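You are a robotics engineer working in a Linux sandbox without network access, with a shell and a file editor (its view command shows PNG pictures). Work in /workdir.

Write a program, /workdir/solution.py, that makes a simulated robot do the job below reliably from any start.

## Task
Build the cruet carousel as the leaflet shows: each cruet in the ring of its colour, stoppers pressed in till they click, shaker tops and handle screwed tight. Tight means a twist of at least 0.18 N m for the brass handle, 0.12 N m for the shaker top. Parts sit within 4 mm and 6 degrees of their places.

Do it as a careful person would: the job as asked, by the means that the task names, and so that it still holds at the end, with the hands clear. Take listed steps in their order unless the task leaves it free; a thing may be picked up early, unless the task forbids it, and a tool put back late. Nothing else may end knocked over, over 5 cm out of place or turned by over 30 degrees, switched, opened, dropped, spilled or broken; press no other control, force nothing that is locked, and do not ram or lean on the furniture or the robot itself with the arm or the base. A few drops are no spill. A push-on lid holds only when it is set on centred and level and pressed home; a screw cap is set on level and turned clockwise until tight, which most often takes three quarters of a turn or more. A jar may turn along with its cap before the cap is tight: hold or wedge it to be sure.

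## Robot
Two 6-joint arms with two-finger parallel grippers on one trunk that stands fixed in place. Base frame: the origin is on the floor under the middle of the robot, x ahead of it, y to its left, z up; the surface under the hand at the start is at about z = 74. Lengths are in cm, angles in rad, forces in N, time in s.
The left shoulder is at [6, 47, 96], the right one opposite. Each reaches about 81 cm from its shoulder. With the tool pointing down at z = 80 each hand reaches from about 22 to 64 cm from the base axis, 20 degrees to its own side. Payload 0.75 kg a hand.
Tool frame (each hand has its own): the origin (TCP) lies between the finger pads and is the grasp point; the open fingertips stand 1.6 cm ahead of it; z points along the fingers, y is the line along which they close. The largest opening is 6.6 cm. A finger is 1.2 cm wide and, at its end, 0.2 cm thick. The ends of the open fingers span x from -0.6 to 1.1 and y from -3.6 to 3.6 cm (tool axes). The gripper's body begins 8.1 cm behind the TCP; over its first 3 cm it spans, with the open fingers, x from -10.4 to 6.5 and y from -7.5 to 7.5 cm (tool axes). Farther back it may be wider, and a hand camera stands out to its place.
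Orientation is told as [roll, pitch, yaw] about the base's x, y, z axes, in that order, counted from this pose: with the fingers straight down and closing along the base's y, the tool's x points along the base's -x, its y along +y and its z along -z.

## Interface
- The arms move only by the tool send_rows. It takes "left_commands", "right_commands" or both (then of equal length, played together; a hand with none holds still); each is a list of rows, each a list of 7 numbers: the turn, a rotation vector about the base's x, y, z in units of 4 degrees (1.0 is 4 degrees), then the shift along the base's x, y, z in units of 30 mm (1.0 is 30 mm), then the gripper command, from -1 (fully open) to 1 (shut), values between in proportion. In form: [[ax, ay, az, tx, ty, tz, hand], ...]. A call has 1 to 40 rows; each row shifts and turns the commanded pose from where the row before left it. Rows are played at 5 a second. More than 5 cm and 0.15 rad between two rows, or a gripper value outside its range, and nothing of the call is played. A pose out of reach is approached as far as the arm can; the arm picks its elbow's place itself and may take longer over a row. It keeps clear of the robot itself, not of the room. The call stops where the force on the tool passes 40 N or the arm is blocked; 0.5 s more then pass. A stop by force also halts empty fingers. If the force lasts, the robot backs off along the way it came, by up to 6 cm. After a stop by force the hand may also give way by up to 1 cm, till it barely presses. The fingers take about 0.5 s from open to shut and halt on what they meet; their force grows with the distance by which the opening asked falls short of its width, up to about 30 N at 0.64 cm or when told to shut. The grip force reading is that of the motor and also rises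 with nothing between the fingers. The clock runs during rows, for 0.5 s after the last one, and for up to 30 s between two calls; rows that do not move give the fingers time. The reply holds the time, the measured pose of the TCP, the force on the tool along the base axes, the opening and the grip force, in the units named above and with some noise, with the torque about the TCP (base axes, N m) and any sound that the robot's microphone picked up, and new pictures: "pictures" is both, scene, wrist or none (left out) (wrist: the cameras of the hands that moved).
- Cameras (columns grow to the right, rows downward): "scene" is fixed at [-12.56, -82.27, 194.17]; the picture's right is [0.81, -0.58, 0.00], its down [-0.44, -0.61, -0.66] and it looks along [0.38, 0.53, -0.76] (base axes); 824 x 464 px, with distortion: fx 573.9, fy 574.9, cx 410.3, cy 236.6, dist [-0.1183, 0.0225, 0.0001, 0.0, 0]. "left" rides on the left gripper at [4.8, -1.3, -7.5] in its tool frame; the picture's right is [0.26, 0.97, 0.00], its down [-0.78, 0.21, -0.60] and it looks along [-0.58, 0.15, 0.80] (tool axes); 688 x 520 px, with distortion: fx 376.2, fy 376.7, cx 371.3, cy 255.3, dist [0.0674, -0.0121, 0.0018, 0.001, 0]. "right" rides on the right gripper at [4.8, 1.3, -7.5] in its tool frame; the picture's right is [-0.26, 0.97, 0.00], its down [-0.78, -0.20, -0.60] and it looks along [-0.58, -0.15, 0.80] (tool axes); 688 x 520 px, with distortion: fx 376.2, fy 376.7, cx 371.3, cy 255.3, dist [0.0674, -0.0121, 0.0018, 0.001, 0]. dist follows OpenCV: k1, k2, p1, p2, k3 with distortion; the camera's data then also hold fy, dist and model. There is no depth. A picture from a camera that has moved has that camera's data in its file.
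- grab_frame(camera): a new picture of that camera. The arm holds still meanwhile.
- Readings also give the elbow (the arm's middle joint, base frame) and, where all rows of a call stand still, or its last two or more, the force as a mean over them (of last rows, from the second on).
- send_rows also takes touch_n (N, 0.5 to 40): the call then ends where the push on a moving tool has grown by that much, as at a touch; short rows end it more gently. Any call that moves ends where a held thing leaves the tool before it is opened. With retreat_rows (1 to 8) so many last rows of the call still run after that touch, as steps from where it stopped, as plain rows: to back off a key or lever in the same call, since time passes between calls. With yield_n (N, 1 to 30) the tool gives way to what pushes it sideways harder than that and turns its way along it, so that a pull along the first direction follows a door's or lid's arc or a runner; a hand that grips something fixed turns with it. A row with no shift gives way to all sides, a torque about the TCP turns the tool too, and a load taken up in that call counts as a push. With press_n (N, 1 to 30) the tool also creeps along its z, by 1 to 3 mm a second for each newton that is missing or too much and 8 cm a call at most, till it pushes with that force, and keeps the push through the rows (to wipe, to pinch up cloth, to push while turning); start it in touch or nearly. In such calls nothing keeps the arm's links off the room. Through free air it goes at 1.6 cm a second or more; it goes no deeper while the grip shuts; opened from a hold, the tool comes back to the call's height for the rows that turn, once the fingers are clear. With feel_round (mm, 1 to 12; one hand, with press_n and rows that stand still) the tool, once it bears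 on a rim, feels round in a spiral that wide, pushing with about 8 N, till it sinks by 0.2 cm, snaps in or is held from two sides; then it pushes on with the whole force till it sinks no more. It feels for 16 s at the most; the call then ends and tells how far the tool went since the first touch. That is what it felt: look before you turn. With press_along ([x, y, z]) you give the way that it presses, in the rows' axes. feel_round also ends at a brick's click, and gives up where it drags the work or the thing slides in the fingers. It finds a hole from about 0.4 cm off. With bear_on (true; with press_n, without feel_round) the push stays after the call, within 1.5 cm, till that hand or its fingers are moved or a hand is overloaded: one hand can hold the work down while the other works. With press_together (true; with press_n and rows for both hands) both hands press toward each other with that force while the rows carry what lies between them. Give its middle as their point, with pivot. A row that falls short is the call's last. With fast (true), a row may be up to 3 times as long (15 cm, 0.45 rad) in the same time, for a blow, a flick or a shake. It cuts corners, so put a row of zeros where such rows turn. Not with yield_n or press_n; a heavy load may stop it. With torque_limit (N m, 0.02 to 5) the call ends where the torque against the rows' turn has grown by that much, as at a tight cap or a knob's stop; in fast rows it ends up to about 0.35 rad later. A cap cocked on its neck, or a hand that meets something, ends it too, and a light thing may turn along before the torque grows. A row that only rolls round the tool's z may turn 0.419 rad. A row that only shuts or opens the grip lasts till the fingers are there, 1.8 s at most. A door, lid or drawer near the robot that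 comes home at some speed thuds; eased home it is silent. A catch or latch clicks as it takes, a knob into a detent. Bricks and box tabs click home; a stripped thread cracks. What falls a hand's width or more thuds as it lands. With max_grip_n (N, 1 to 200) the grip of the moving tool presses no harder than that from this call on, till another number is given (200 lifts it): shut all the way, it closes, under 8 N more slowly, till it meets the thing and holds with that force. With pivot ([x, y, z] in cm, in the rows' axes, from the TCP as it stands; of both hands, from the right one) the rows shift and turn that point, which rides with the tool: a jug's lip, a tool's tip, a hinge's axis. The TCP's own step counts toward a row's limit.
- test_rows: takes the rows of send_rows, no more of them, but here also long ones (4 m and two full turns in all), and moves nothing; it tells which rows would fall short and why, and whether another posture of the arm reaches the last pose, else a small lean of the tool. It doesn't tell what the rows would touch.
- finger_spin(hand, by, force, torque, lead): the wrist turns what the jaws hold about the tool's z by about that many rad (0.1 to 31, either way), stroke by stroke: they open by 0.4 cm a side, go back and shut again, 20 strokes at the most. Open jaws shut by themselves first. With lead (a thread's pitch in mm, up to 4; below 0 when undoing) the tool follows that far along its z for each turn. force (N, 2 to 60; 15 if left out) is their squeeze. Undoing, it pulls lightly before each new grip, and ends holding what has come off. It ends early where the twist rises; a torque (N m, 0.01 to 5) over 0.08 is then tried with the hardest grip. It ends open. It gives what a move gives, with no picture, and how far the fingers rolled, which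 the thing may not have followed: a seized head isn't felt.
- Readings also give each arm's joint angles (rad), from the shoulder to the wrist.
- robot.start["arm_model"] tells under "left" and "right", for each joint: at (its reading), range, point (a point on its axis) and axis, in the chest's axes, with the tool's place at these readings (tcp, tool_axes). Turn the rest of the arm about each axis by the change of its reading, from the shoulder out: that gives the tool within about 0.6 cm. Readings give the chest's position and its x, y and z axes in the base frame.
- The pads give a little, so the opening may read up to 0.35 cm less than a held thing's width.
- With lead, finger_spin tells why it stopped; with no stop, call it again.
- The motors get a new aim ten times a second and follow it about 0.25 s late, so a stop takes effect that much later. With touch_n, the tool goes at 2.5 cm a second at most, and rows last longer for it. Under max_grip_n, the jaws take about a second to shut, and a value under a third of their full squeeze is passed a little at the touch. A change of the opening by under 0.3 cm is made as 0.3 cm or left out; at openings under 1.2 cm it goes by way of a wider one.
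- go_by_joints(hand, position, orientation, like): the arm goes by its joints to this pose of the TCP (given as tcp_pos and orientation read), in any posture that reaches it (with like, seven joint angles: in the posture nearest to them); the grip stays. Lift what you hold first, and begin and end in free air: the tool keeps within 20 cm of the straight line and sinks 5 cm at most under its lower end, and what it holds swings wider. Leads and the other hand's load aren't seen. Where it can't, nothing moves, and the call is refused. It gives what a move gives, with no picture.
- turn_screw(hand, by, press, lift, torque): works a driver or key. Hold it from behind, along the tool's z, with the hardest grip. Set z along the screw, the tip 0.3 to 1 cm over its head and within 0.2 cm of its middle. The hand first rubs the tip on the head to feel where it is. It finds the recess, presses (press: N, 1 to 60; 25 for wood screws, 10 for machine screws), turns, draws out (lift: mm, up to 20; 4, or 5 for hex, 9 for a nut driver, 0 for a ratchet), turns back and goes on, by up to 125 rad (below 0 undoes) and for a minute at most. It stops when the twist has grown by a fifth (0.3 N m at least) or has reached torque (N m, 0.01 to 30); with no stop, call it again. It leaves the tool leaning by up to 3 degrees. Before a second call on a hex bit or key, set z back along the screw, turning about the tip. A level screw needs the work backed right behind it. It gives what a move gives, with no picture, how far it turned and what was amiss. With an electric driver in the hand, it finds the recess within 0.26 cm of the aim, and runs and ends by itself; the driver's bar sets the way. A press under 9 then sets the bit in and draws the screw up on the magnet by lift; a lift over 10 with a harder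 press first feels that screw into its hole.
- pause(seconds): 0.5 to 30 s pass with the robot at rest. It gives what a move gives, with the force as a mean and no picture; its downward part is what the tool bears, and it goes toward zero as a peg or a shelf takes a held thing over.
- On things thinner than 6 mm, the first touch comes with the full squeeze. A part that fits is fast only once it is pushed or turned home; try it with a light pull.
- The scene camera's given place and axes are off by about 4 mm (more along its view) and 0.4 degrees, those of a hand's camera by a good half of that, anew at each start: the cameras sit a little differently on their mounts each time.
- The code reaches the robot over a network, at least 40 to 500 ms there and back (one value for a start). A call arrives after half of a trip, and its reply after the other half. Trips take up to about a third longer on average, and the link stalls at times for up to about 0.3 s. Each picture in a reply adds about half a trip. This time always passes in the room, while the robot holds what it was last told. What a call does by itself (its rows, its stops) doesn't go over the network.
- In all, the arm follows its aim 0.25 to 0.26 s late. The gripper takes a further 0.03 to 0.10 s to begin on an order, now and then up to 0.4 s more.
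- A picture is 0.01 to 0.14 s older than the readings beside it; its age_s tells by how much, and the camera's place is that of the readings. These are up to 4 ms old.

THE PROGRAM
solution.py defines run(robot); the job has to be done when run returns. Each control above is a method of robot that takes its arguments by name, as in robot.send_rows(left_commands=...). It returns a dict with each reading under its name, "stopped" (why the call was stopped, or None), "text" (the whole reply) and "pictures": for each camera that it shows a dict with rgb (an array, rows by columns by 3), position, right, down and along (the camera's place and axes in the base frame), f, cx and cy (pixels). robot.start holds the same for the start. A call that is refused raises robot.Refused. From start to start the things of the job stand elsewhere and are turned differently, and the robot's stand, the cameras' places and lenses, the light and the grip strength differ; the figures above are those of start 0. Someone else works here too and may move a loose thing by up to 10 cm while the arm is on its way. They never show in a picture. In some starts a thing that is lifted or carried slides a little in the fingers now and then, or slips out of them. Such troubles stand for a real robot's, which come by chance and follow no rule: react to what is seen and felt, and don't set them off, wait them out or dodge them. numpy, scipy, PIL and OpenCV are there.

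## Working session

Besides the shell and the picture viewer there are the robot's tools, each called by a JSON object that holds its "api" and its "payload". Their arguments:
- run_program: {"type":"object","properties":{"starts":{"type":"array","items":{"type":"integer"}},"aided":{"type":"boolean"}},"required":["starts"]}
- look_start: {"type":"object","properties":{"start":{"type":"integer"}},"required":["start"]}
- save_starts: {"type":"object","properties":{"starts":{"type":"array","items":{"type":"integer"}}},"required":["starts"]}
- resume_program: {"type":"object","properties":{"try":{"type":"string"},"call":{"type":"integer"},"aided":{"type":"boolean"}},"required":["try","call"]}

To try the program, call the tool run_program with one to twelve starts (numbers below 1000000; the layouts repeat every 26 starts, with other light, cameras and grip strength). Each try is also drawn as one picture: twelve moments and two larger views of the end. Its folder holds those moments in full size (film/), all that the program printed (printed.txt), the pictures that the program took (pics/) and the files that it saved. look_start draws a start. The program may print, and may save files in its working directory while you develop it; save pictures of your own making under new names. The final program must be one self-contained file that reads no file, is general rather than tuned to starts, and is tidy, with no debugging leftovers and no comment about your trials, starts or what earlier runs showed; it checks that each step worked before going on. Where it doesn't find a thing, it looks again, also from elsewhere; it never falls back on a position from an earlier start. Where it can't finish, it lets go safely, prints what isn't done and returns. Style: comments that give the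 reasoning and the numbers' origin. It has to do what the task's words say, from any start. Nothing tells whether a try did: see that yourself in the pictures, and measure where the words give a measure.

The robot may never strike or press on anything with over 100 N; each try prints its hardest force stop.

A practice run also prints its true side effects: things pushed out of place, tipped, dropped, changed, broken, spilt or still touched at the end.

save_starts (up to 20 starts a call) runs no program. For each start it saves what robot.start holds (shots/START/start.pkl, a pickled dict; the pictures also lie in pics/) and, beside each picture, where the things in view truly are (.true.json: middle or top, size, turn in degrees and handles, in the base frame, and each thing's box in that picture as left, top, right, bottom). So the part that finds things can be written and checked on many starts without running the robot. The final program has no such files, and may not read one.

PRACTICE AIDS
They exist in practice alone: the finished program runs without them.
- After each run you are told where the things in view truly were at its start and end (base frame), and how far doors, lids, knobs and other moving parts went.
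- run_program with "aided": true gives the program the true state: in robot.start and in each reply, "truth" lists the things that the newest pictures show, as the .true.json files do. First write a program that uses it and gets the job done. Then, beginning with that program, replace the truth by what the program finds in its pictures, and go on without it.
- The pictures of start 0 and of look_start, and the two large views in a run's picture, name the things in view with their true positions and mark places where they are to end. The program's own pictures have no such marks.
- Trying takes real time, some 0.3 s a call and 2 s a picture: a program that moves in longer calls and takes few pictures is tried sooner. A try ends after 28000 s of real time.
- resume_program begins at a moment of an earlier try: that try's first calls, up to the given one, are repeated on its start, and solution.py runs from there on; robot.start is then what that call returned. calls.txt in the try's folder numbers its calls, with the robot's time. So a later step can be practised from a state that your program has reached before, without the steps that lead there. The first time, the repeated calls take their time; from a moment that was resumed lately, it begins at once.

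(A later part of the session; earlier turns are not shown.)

```bash
cd /workdir; cat src/z_run.py; sed -n 1,321p src/g_arm.py
```

```text
# The leaflet's order, after the foot; within a group any order will do.
ORDER = (("cage",), ("ball",), ("platter",), ("collar",), ("handle",), CRUETS, ("lid",), ("stopper",), ("top",))
PATIENCE = 10  # tries without progress, after which the job is given up
# A picture that shows nothing usable can also upset the numerics; that is met like any other trouble.
SETBACKS = (Trouble, ArithmeticError, LookupError, ValueError, cv2.error)


class Job(Turner):
    """The leaflet's steps. What is done next follows from what is seen to be done, so trouble only sets it back."""

    def __init__(self, robot):
        super().__init__(robot)
        self.foot_placed = False
        self.checked = True

    def unmounted(self, kind):
        return [thing for thing in self.bench.things if thing.kind == kind and thing not in self.carousel.seats]

    def missing(self, kinds):
        """A kind for each part of these kinds that is neither mounted nor known to lie somewhere."""
        return [kind for kind in kinds for _ in range(self.carousel.lacks(kind) - len(self.unmounted(kind)))]

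    def due(self):
        """The kinds of the parts that may be mounted next."""
        groups = ([kind for kind in kinds if self.carousel.lacks(kind)] for kinds in ORDER)
        return next(filter(None, groups), [])

    def find_parts(self):
        self.scout.take_stock()
        self.carousel.foot, = self.unmounted("foot")
        self.scout.find(self.missing(COUNTS))

    def place_foot(self):
        """Draws the foot to where both arms can work on it, clear of the trays and of what lies about."""
        bench, foot = self.bench, self.carousel.foot
        # The table ends 3.6 cm before the trays, and the arms' plate needs some distance.
        front = max(33.0, min(tray.border(1.0)[0][:, 0].min() for tray in bench.trays) + 5.5)
        places = np.array([(x, y, TABLE) for x in np.arange(front, 64.0, 0.5) for y in np.arange(-20.0, 20.0, 0.5)])
        ways = foot.pose.p + np.linspace(0.3, 1.0, 4)[:, None, None] * (places - foot.pose.p)
        rooms = [tray.outside(ways) - 0.3 for tray in bench.trays]
        rooms += [thing.away(ways) - thing.radius - 1.0 for thing in bench.things if thing is not foot]
        room = np.min(rooms, axis=(0, 1)) - foot.radius

        def cost(points):
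            left, right = (arm.distance(points) for arm in bench.arms)
            # The right arm has most to do; and whichever is nearer should reach the handle without a lean.
            return np.maximum(left, right + 1.0) + 0.3 * np.maximum(np.minimum(left, right), 54.0)

        costs = cost(places) + 0.1 * foot.away(places) + 5.0 * np.maximum(1.5 - room, 0.0)
        if costs.min() < cost(foot.pose.p) - 2.0:
            self.drag(places[costs.argmin()])
            self.checked = False
        self.foot_placed = True

    def best_plan(self, thing, seat):
        return self.bench.plan(thing, frames_at(seat.place(max(seat.lowest, 0.0))), seat.catches[0] + 2.5)

    def fit_one(self):
        """Mounts whichever of the parts that are due is easiest just now, or sets one up for that."""
        carousel, kinds = self.carousel, self.due()
        if self.missing(kinds):  # what else is missing may lie in the way
            self.scout.find(self.missing(COUNTS))
        centre = carousel.foot.pose.p
        things = sorted((thing for kind in kinds for thing in self.unmounted(kind)), key=lambda t: -t.away(centre))
        if not things:  # it may have been taken for another part, so all loose ones are searched for anew
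            self.bench.things = [thing for thing in self.bench.things if thing in carousel.parts()]
            raise Trouble("a %s can't be found" % kinds[0])
        things = [thing for thing in things if thing.away(centre) < 10.0] or things  # it may block a seat
        nearest = {thing.kind: thing for thing in things if thing.upright()}
        if not nearest:
            return self.set_up(things[-1])
        options = [(self.best_plan(thing, seat), thing, seat)
                   for kind, thing in nearest.items() for seat in carousel.open_seats(kind)]
        plan, thing, seat = max(options, key=lambda option: option[0].merit)
        if carousel.foot.away(seat.place()) > 1.0:
            # Spin the rotor first where that makes the work a good deal easier.
            arm = plan.arm or min(self.bench.arms, key=lambda a: a.distance(thing.middle()))
            angle = carousel.spin_to_face(seat.place(), arm)
            with carousel.spun(angle):
                gain = self.best_plan(thing, seat).merit - max(plan.merit, -10.0)
            if gain > 0.35:
                self.spin(angle, 0.5)
                plan = self.best_plan(thing, seat)
        if not plan.sound():
            return self.set_up(thing)
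        self.mount(thing, seat, plan)
        self.checked = self.due() != ["platter"]  # a last look at the balls before it covers them

    def fasten(self):
        thing = next(thing for thing, seat in self.carousel.seats.items() if seat.loose)
        if thing.kind == "stopper":
            return self.press(thing)
        if thing.kind in CRUETS:
            self.settle(thing)
        else:
            self.screw(thing)
        self.checked = False

    def shows(self, views):
        """Whether the views show the carousel. A platter that has gone missing may have slid down the spindle."""
        for seat in self.carousel.open_seats("platter") if "platter" in self.missing(self.due()) else ():
            platter = Thing("platter", Pose(seat.place()))
            if self.carousel.takes(views, platter, seat):
                self.bench.things.append(platter)
        return self.carousel.see(views)

    def overview(self):
        """Pictures of the carousel from three sides. If it has been moved, it is searched for."""
        carousel, scout = self.carousel, self.scout
        views = scout.views_around(carousel.foot.pose.p, [(0, 0)] * 3, 30.0)
        if self.shows(views):
            return views
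        disc, before = carousel.rotor or carousel.foot, carousel.foot.pose
        for chart in scout.searches(before.p):
            free = scout.free(chart, 5.0, *carousel.parts())
            for trial in candidates(chart, disc.kind, Pose(UP * disc.pose.p[2]), free, 1):
                carousel.foot.pose = Pose(trial.pose.p, before.R)
                carousel.arrange()
                views = scout.views_around(trial.pose.p, [(0, 0)] * 3, 30.0)
                if self.shows(views):
                    self.foot_placed = bool(carousel.seats)
                    return views
        carousel.foot.pose = before
        carousel.arrange()
        raise Trouble("the carousel can't be found")

    def review(self):
        """Looks the carousel over, and brings the notes on what is mounted up to date."""
        carousel, views = self.carousel, self.overview()
        if carousel.rotor and carousel.rotor.kind == "platter" and not carousel.rings:
            carousel.read_rings(views)
        self.look_in_seats(views)  # first of all, as what lies there hides a part of its host
        hosts = [seat.host for seat in carousel.seats.values()]
        for thing in list(carousel.seats):
            trapped = thing in hosts or (thing.kind == "collar" and not carousel.lacks("handle"))
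            if not (trapped or thing is carousel.rotor):
                self.check(views, thing)
        self.look_in_seats(views)

    def check(self, views, thing):
        """Measures a mounted part, and notes what has to be done over."""
        seats = self.carousel.seats
        seat = seats[thing]
        seat.shows = self.carousel.measure(views, thing, seat)
        fast = seat.turned > math.pi or (thing.kind == "stopper" and not seat.loose)
        if not (fast or (seat.shows and seat.holds(thing))):
            del seats[thing]
            self.scout.miss(thing)
        elif seat.shows and seat.host.kind in CRUETS and seat.leans(thing):
            seats[seat.host].loose = True
        elif seat.shows and seat.turned and not (seat.loose or seat.doubted):
            # 3.7 mm is more than the pictures err by; but a thread that has twice been felt to be tight is so.
            seat.loose = seat.doubted = thing.pose.p[2] > seat.place()[2] + 0.37

    def look_in_seats(self, views):
        """A part that has gone missing may lie in its seat, or askew on it."""
        carousel = self.carousel
        for kind in set(self.missing(self.due())):
            for seat in carousel.open_seats(kind):
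                thing = Thing(kind, Pose(seat.place()))
                if not self.missing([kind]):
                    break
                if carousel.measure(views, thing, seat) and self.scout.looks_right(thing, views):
                    self.bench.things.append(thing)
                    if seat.holds(thing):
                        carousel.add(thing, seat)
        carousel.arrange()

    def free_hand(self, arm):
        """Sets down what a hand holds, or notes what it has lost, and lifts it clear."""
        if arm.held and arm.has_lost():
            arm.held.pose = arm.held_pose()
            self.scout.miss(arm.held)
            arm.held = None
        if arm.held:
            self.put_back(arm)
        elif arm.bend < 0:
            self.withdraw(arm)
        else:
            self.let_go(arm)

    def upper_first(self):
        """The arms in the order in which they can leave the work."""
        return sorted(self.bench.arms, key=lambda arm: -arm.bend)

    def steps_left(self):
        """What is still to be done, in order, as (words, action)."""
        carousel = self.carousel
        steps = [("find the parts", self.find_parts)] * (carousel.foot is None)
        steps += [("place the foot", self.place_foot)] * (not self.foot_placed)
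        steps += [("fasten the " + thing.kind, self.fasten) for thing, seat in carousel.seats.items() if seat.loose]
        for kind in itertools.chain(*ORDER):
            steps += [("mount a " + kind, self.fit_one)] * carousel.lacks(kind)
        return steps

    def advance(self):
        """After trouble, or work that may have shifted something, it looks the carousel over; else it does a step."""
        if self.checked:
            return self.steps_left()[0][1]()
        if self.bench.observer and "other arm" in self.bench.link.reply["text"]:
            self.bench.back_off(self.bench.observer)
        for arm in self.upper_first():
            self.free_hand(arm)
        if self.carousel.foot:
            self.review()
        self.checked = True

    def work(self):
        fewest, idle = math.inf, 0
        while (self.steps_left() or not self.checked) and idle < 2 * PATIENCE:
            try:
                self.advance()
            except SETBACKS as trouble:
                print("Looking again, since %s." % trouble)
                self.checked = False
            left = len(self.steps_left())
            fewest, idle = min(fewest, left), 0 if left < fewest else idle + 1

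    def clear_hand(self, arm):
        """Leaves a hand empty and away from the work, whatever has happened."""
        try:
            self.free_hand(arm)
        except SETBACKS:  # then its load is lowered right here, till it rests on something
            pose = arm.pose()
            arm.push(pose.shifted(UP * (TRAY + TIP_Z - pose.p[2])), touch_n=12)
            self.let_go(arm)
        self.bench.park(arm)


def run(robot):
    job = Job(robot)
    job.work()
    for arm in job.upper_first():
        try:
            job.clear_hand(arm)
        except SETBACKS as trouble:
            print("The %s hand stays where it is, since %s." % (arm.side, trouble))
    left = [words for words, _ in job.steps_left()] + ["check the result"] * (not job.checked)
    left += ["make sure of the " + thing.kind for thing, seat in job.carousel.seats.items() if not seat.shows]
    print("Not done: %s." % "; ".join(left) if left else "The carousel is built.")


FULL_OPENING = 6.6
WRIST_REACH = 59.2  # shoulder to wrist; the arm is straight at 60.6, and steers badly just before
ELBOW_AT_REACH = 0.62  # the elbow's angle there


class Trouble(Exception):
    """A step did not go as planned."""


class Slipped(Trouble):
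    """A part has left the hand."""


def row(twist, grip):
    """A row of send_rows: turns count in 4 degrees, shifts in 3 cm."""
    return [float(x) for x in np.r_[np.degrees(twist[3:]) / 4, twist[:3] / 3, grip]]


class Link:
    """The line to the robot; keeps the newest readings and notes when a click is heard."""

    def __init__(self, robot):
        self.robot = robot
        self.reply = dict(robot.start)
        self.clicked = False

    def call(self, name, **arguments):
        try:
            answer = getattr(self.robot, name)(**arguments)
        except self.robot.Refused as refusal:
            raise Trouble("the robot refused: %s" % refusal) from refusal
        self.reply.update(answer)
        sounds = " ".join(line for line in answer["text"].splitlines() if line.startswith("heard"))
        self.clicked |= "snap" in sounds or "click" in sounds
        return answer

    def send(self, rows_by_arm, **options):
        """Plays rows, 40 at a call, for one hand or both; returns why they were stopped, or None."""
        length = max(len(rows) for rows in rows_by_arm.values())
        for first in range(0, length, 40):
            commands = {arm.side + "_commands": (rows + arm.still(length - len(rows)))[first:first + 40]
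                        for arm, rows in rows_by_arm.items()}
            answer = self.call("send_rows", **commands, **options)
            if answer["stopped"] or "out of reach" in answer["text"]:
                for arm in rows_by_arm:  # after that the command is the measured pose
                    arm.slack, arm.strain = np.zeros(6), np.zeros(6)
                break
        return self.reply["stopped"]


class Arm:
    """Moves one hand to true poses, in spite of reading errors and joint friction."""

    # A joint follows its command only once that leads by PLAY, and then pushes by STIFF (N m per rad)
    # for each further lead. Both are from comparing commands with readings.
    PLAY = np.radians([0.2, 0.65, 0.25, 0.2, 0.25, 0.3])
    STIFF = np.array([43.0, 265.0, 227.0, 10.4, 37.0, 10.4])
    RUN = np.radians([0.7, 1.6, 0.8, 1.0, 1.0, 1.5])  # a run well beyond the play

    def __init__(self, link, side):
        self.link, self.side = link, side
        self.sign = 1.0 if side == "left" else -1.0
        self.chain = Chain(link.reply, side)
        self.eye = np.array([4.8, -1.3 * self.sign, -7.5])  # its camera, in tool axes
        self.slack = np.zeros(6)  # how far each joint's command is thought to lead it
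        self.strain = np.zeros(6)  # and how much farther, since something is in the hand's way
        self.aim = None
        self.grip = -1.0
        self.held, self.hold, self.width = None, None, 0.0  # the part in the hand, its pose in tool axes, its width

    def reading(self, name):
        return self.link.reply[self.side + "_" + name]

    @property
    def opening(self):
        return float(self.reading("grip_width"))

    @property
    def bend(self):
        """1 while the wrist is bent down, as for all work from above; -1 while it is bent up."""
        return math.copysign(1.0, self.reading("joint angles")[Chain.JOINTS[4]])

    def read_pose(self):
        R = Rotation.from_euler("xyz", self.reading("orientation")).as_matrix()
        return Pose(self.reading("tcp_pos"), R @ TOOL_DOWN)

    def joints(self):
        """Read joint angles, sharpened by the tool's pose, which is told more finely."""
        q = np.array(self.reading("joint angles"))[Chain.JOINTS]
        miss = self.chain.frames(q)[0].twist_to(self.read_pose())
        J = self.chain.jacobian(q) * np.array([1, 1, 1, 20, 20, 20])[:, None]
        return q + np.linalg.solve(J.T @ J + 0.5 * np.eye(6), J.T @ (miss * [1, 1, 1, 20, 20, 20]))

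    def pose(self):
        return self.chain.correction(self.joints()) @ self.read_pose()

    def held_pose(self):
        return self.pose() @ self.hold

    def skin(self, q):
        """Points on the open hand and the forearm at these joint angles."""
        _, axes, points = self.chain.frames(q)
        along = unit(points[4] - points[2])
        forearm = Pose(points[2], np.c_[axes[2], np.cross(along, axes[2]), along])
        hand = self.chain.true_pose(q).apply(np.r_[BODY_POINTS, finger_points(FULL_OPENING)])
        return np.r_[hand, forearm.apply(FOREARM.points)]

    def bearing(self, point):
        """The heading from the shoulder to a point."""
        return math.atan2(point[1] - self.chain.shoulder[1], point[0] - self.chain.shoulder[0])

    def distance(self, points):
        """The level distance from the shoulder."""
        return np.linalg.norm(points[..., :2] - self.chain.shoulder[:2], axis=-1)

    def reach_left(self, pose):
        """How much nearer than its limit the wrist is for this pose (cm)."""
        wrist = pose.p - pose.R[:, 2] * np.linalg.norm(self.chain.tool.p - self.chain.points[4])
        return WRIST_REACH - np.linalg.norm(wrist - self.chain.shoulder - self.chain.errors[12:15])

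    def within_reach(self, pose):
        """The pose, leant outward as far as is needed, which keeps the fingertips in place; after that, drawn in."""
        while self.reach_left(pose) < 0 and self.distance(pose.p) > 20.0:
            out = heading(self.bearing(pose.p))
            if pose.R[:, 2] @ out < 0.5:
                pose = pose.moved(np.r_[0, 0, 0, 0.015 * np.cross(out, UP)])
            else:
                pose = pose.shifted(-0.3 * out)
        return pose

    def joints_for(self, pose, bend=None):
        """The joint readings at which the hand truly has this pose, its wrist bent as now or as given; else None."""
        bend = bend or self.bend
        q = self.chain.solve(self.chain.base().inverse() @ pose, bend) if self.reach_left(pose) > -0.9 else None
        if q is None:
            return None
        q = q - self.chain.errors[:6]
        inside = (q > self.chain.limits[:, 0] + 0.04) & (q < self.chain.limits[:, 1] - 0.04)
        return q if inside.all() and bend * q[4] > 0.12 else None

    def turns_through(self, poses):
        """Whether the hand can go through these poses without a joint meeting its limit."""
        path = [self.joints_for(pose) for pose in poses[::4] + poses[-1:]]
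        return all(q is not None for q in path) and np.abs(np.diff(path, axis=0)).max() < 1.5

    def must_reach(self, pose, bend=None):
        q = self.joints_for(pose, bend)
        if q is None:
            raise Trouble("the %s hand can't reach %s" % (self.side, np.round(pose.p, 1)))
        return q

    def way(self, start, goal, pace):
        """Joint angles a row apart from start to goal, with gentle ends and at most pace cm a row.

        The wrist's joints turn evenly, so they never pass a limit. The fingertips go straight but
        for a bend round the shoulder, so the way is in reach if both its ends are. Where the elbow
        would come near to straight, and might flip over, the wrist makes up for it.
        """
        a, b = self.chain.true_pose(start).p, self.chain.true_pose(goal).p
        centre, swing = self.chain.shoulder * [1, 1, 0], wrap(self.bearing(b) - self.bearing(a))
        rows = max(np.linalg.norm(b - a) / pace, np.linalg.norm(goal - start) / 0.13)
        ramp = min(2, int(rows / 2))
        steps = np.r_[np.arange(1, ramp + 1) / (ramp + 1), np.ones(max(1, math.ceil(rows - ramp)))]
        steps = np.r_[steps, steps[:ramp][::-1]]
        path, straightest = [], min(start[2], goal[2], ELBOW_AT_REACH) - 0.01
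        for share in np.cumsum(steps) / steps.sum():
            unswung = (1 - share) * (a - centre) + share * turn(-UP * swing) @ (b - centre)
            point = centre + turn(UP * swing * share) @ unswung
            q = start + (goal - start) * share
            for _ in range(3):
                free = [0, 1, 2] if q[2] > straightest else [0, 1, 4]
                J = self.chain.jacobian(q)[:3, free]
                q[free] += np.linalg.solve(J.T @ J + 10.0 * np.eye(3), J.T @ (point - self.chain.true_pose(q).p))
                q[2] = max(q[2], straightest)
            path.append(q)
        return path

    def path_through(self, goals, pace):
        """The way through several joint postures; it halts a row at each, as the arm would cut the corner."""
        path = [self.joints()]
        for goal in goals:
            path += self.way(path[-1], goal, pace) + [goal]
        return path[1:-1]

    def still(self, count):
        return [row(np.zeros(6), self.grip)] * count

    def rows_for(self, path):
        """Rows that take the joints along path, each joint's command leading it by its play."""
        q = self.joints()
        command = self.chain.frames(q + self.slack + self.strain)[0]
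        rows, self.strain, self.aim = [], np.zeros(6), path[-1]
        for aim in path:
            # A joint that has hardly anything to do is left in its friction.
            urge = np.clip(np.abs(aim - q) / np.radians(0.12) - 0.25, 0, 1)
            self.slack = self.slack + urge * (np.sign(aim - q) * self.PLAY - self.slack)
            q, target = aim, self.chain.frames(aim + self.slack)[0]
            twist = command.twist_to(target)
            pieces = math.ceil(max(np.linalg.norm(twist[:3]) / 4.9, np.linalg.norm(twist[3:]) / 0.147, 1e-9))
            rows += [row(twist / pieces, self.grip)] * pieces
            command = target
        return rows

    def play(self, rows, **options):
        """Sends rows and makes sure that what the hand held is still in it."""
        stopped = self.link.send({self: rows}, **options)
        if self.held and stopped:
            self.link.send({self: self.still(2)})  # gives empty fingers the time to shut
        if self.held and self.has_lost():
            raise Slipped("the %s slipped out of the hand" % self.held.kind)
        return stopped

    def has_lost(self):
        return self.opening < self.width - 0.7

    def move(self, *goals, pace=4.0):
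        """A move through free air."""
        stopped = self.play(self.rows_for(self.path_through([self.must_reach(goal) for goal in goals], pace)))
        if stopped or np.linalg.norm(self.pose().p - goals[-1].p) > 3.0:  # friction accounts for half of that
            raise Trouble(stopped or "the %s hand fell short of its goal" % self.side)

    def bend_over(self, goal):
        """Goes to a pose with the wrist bent the other way: by joints, as rows can't steer through its dead point."""
        bend = -self.bend
        q = self.must_reach(goal, bend)
        pose = self.chain.frames(q)[0]
        angles = Rotation.from_matrix(pose.R @ TOOL_DOWN).as_euler("xyz")
        answer = self.link.call("go_by_joints", hand=self.side, position=pose.p.tolist(), orientation=angles.tolist(),
                                like=np.insert(q, 2, 0.0).tolist())
        self.slack, self.strain = np.zeros(6), np.zeros(6)
        if answer["stopped"] or self.bend != bend:
            raise Trouble(answer["stopped"] or "the %s wrist did not bend over" % self.side)

    def approach(self, goal, pace):
        """Comes to goal from 1.5 cm above, on a last run in which every joint slides one way.

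        Joints that have no part in coming down still go by more than their play, so that they all
        stop the same distance behind their commands each time.
        """
        q = self.must_reach(goal)
        down = np.linalg.lstsq(self.chain.jacobian(q), np.r_[-1.5 * UP, 0, 0, 0], rcond=1e-4)[0]
        run = np.where(np.abs(down) > 0.0015, np.sign(down), 1.0) * np.maximum(np.abs(down), self.RUN)
        path = self.path_through([q - run], pace)
        stopped = self.play(self.rows_for(path + [q - run * share for share in (1.0, 0.65, 0.3, 0.0)]))
        if stopped:
            raise Trouble(stopped)

    def line_up(self, goal, tolerance):
        """Approaches goal again and again, till friction leaves the held part or the fingertips close enough to it."""
        point = self.hold.p if self.held else UP * TIP_Z
        for count in range(2, 9):
            self.approach(goal, pace=1.5)
            if np.linalg.norm((self.pose().apply(point) - goal.apply(point))[:2]) < tolerance:
                break
            # Chance and a steady error both play in: aim off by a shrinking share of each miss.
            self.strain = (1 - 1 / count) * (self.aim - self.joints())

    def push(self, goal, pace=0.5, **options):
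        """Moves to a goal that something may keep the hand from."""
        stopped = self.play(self.rows_for(self.way(self.joints(), self.must_reach(goal), pace)), **options)
        if not stopped:
            self.strain = self.aim - self.joints()
        return stopped

    def lower(self, goal, pace, **options):
        """Like push, but from free air: there only friction has kept the hand off its aim, so that is made up for."""
        self.strain = np.zeros(6)
        return self.push(goal, pace, **options)

    def bear(self, poses, force, **options):
        """Goes through poses, a row each, while pushing on what is there with force (N, base axes).

        Simply aiming deeper would make the soft arm skid outward by half as much. Instead each
        joint's command leads by its own share of the load, so the push is straight.
        """
        path = [q + self.chain.jacobian(q)[:3].T @ force / 100 / self.STIFF for q in map(self.must_reach, poses)]
        before = self.joints() + self.strain
        ramp = [before + (path[0] - before) * share for share in (0.33, 0.67)]
        stopped = self.play(self.rows_for(ramp + path) + self.still(2), **options)
        if not stopped:
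            self.strain = self.aim - self.joints()
        return stopped

    def relax(self):
        """Takes the command back to where the hand is, so that it does not jump on letting go."""
        q = self.joints()
        twist = self.chain.frames(q + self.slack + self.strain)[0].twist_to(self.chain.frames(q)[0])
        twist[3:5] = 0.0  # a miss in tilt is mostly the command's own drift, which this would double
        self.slack, self.strain = np.zeros(6), np.zeros(6)
        self.link.send({self: [row(twist / 3, self.grip)] * 3})

    def ask_opening(self, width):
        """Sets the opening that the next rows ask for."""
        self.grip = float(np.clip(1 - 2 * width / FULL_OPENING, -1, 1))

    def set_opening(self, width):
        self.ask_opening(width)
        self.link.send({self: self.still(1)})

    def shut(self, force):
        self.grip = 1.0
        self.link.send({self: self.still(1)}, max_grip_n=force)
        self.width = self.opening

    def facing(self, target, distance, yaw, lean):
        """The pose at which the camera sees target from that distance, between the fingertips."""
        R = attitude(yaw, lean)
        return Pose(target - R @ (self.eye + distance * unit(np.array([0.0, 0.0, 2.5]) - self.eye)), R)

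    def holding_at(self, point, R, axis=UP):
        """The pose nearest to the axes R at which the held part is at point, along axis."""
        own = R @ self.hold.R[:, 2]
        tip = np.cross(own, axis)
        R = turn(unit(tip) * math.atan2(np.linalg.norm(tip), own @ axis)) @ R
        return Pose(point - R @ self.hold.p, R)

    def look(self):
        picture = self.link.call("grab_frame", camera=self.side)["pictures"][self.side]
        return View(picture, self.chain, self.joints(), self.read_pose(), self.opening)
```

```bash
cd /workdir; grep -n "def finger_points" -A22 src/b_view.py src/a_kin.py src/d_shape.py | cut -d- -f3- | head -50; grep -n "def posts" -A16 src/d_shape.py src/i_work.py | cut -d- -f3-; grep -n "def clear_above" -A14 src/i_work.py; grep -h -A8 ">pick collar" runs/03[235]_*/log.txt | grep -o "shut w [0-9.]*" | sort | uniq -c;  awk '/>screw handle/{f=1} /== STEP/{f=0} f&&/\.shut/{print $5}' runs/03[235]_*/log.txt | sort | uniq -c; cat dev/ed.py
```

```text
src/b_view.py:41:def finger_points(opening):
    one = np.concatenate([block.points for block in FINGER]) + [0.0, opening / 2, 0.0]
    return np.r_[one, one * [1.0, -1.0, 1.0]]


BODY_POINTS = np.concatenate([block.points for block in BODY])


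def hull_blocks(planes, points, eye, margin):
    """Whether the sight lines from points to eye pass through the hull, grown by margin."""
    a = points @ planes[:, :3].T + planes[:, 3] - margin
    b = eye @ planes[:, :3].T + planes[:, 3] - margin
    with np.errstate(divide="ignore", invalid="ignore"):
        t = a / (a - b)
    enter = np.where(a > 0, np.where(b > 0, 2.0, t), 0.0).max(axis=1)
    leave = np.where((a <= 0) & (b > 0), t, 1.0).min(axis=1)
    return enter < leave


class View:
    """A picture with its camera; the camera's pose follows the arm's calibration."""

    def __init__(self, picture, chain, q, tool, opening):
src/d_shape.py:124:    def posts(self):
        """Upright cylinders (x, y, radius, top) that together hold it."""
        if self.upright():
            return np.array([[*p[:2], r, p[2]] for shape, offset in self.pieces if shape.solid
                             for r, z in shape.steps for p in [self.pose.apply(offset + UP * z)]])
        tilt = self.pose.tilt()
        over = self.radius * math.sin(tilt) + 0.15 * self.height * abs(math.cos(tilt))
        return np.array([[*p[:2], self.radius, p[2] + over]
                         for p in self.pose.apply(np.outer(np.linspace(0.15, 0.85, 4) * self.height, UP))])

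    def blocks(self, points, eye):
        points, eye = self.pose.local(points), self.pose.local(eye)
        near = np.linalg.norm(np.cross(unit(eye - points), UP * self.height / 2 - points), axis=1) < self.size
        hit = np.zeros(len(points), bool)
        if near.any():
            for shape, offset in self.pieces:
                if shape.solid:

src/i_work.py:29:    def posts(self, *left_out):
        held = [arm.held for arm in self.arms]
        posts = [self.fixtures] + [t.posts() for t in self.things if t not in (*held, *left_out)]
        if self.holder:
            x, y, z = self.holder.pose().apply(BODY_POINTS).T
            posts.append(np.c_[x, y, np.ones(len(x)), z + 0.5])
        return np.concatenate(posts)

    def clearance(self, arm, pose, posts):
        """How far the hand is from the posts: with what it holds, or empty at any opening, as that may change."""
        if arm.held:
            points = [BODY_POINTS, finger_points(arm.opening), arm.hold.apply(arm.held.skin())]
        else:
            points = [BODY_POINTS] + [finger_points(opening) for opening in (0.0, FULL_OPENING / 2, FULL_OPENING)]
        return gap(pose.apply(np.concatenate(points)), posts)

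    def clear_above(self, arm, pose, room=1.2):
45:    def clear_above(self, arm, pose, room=1.2):
46-        """The lowest pose straight above this one that leaves the hand that much room."""
47-        posts = self.posts()
48-        for rise in np.arange(0.0, 25.0, 0.5):
49-            if self.clearance(arm, pose.shifted(UP * rise), posts) >= room:
50-                break
51-        return pose.shifted(UP * rise)
52-
53-    def rise(self, arm):
54-        """Lifts the hand straight up till it is clear of everything."""
55-        arm.move(arm.within_reach(self.clear_above(arm, arm.pose())), pace=1.2)
56-
57-    def route(self, arm, goal):
58-        """Poses on the way to goal: straight up, and over at the lowest height that is clear."""
59-        ends, posts = (arm.pose(), goal), self.posts()
      1 shut w 0.00
      5 shut w 2.49
      2 shut w 2.50
      2 shut w 2.51
      3 shut w 2.52
      2 shut w 2.59
      1 shut w 2.63
      2 shut w 2.64
      2 shut w 2.65
      1 shut w 2.66
      2 shut w 2.67
      4 shut w 2.68
      4 shut w 2.69
      1 2.31
      1 2.32
      2 2.33
      1 2.38
      4 2.46
      8 2.47
    110 2.48
     74 2.49
     76 2.50
     28 2.51
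      9 2.52
def sub(f,a,b,cnt=1):
    f='/workdir/src/'+f+('' if f.endswith('.py') else '.py') if '/' not in f else f
    s=open(f).read(); assert s.count(a)>=1,(f,a); assert cnt!=1 or s.count(a)==1,(f,a,s.count(a)); open(f,'w').write(s.replace(a,b))
def cut(f,a,b,new):
    f='/workdir/src/'+f+('' if f.endswith('.py') else '.py') if '/' not in f else f
    s=open(f).read(); assert s.count(a)==1,(f,a,s.count(a)); i=s.index(a); j=s.index(b,i) if b else len(s); open(f,'w').write(s[:i]+new+s[j:])
```

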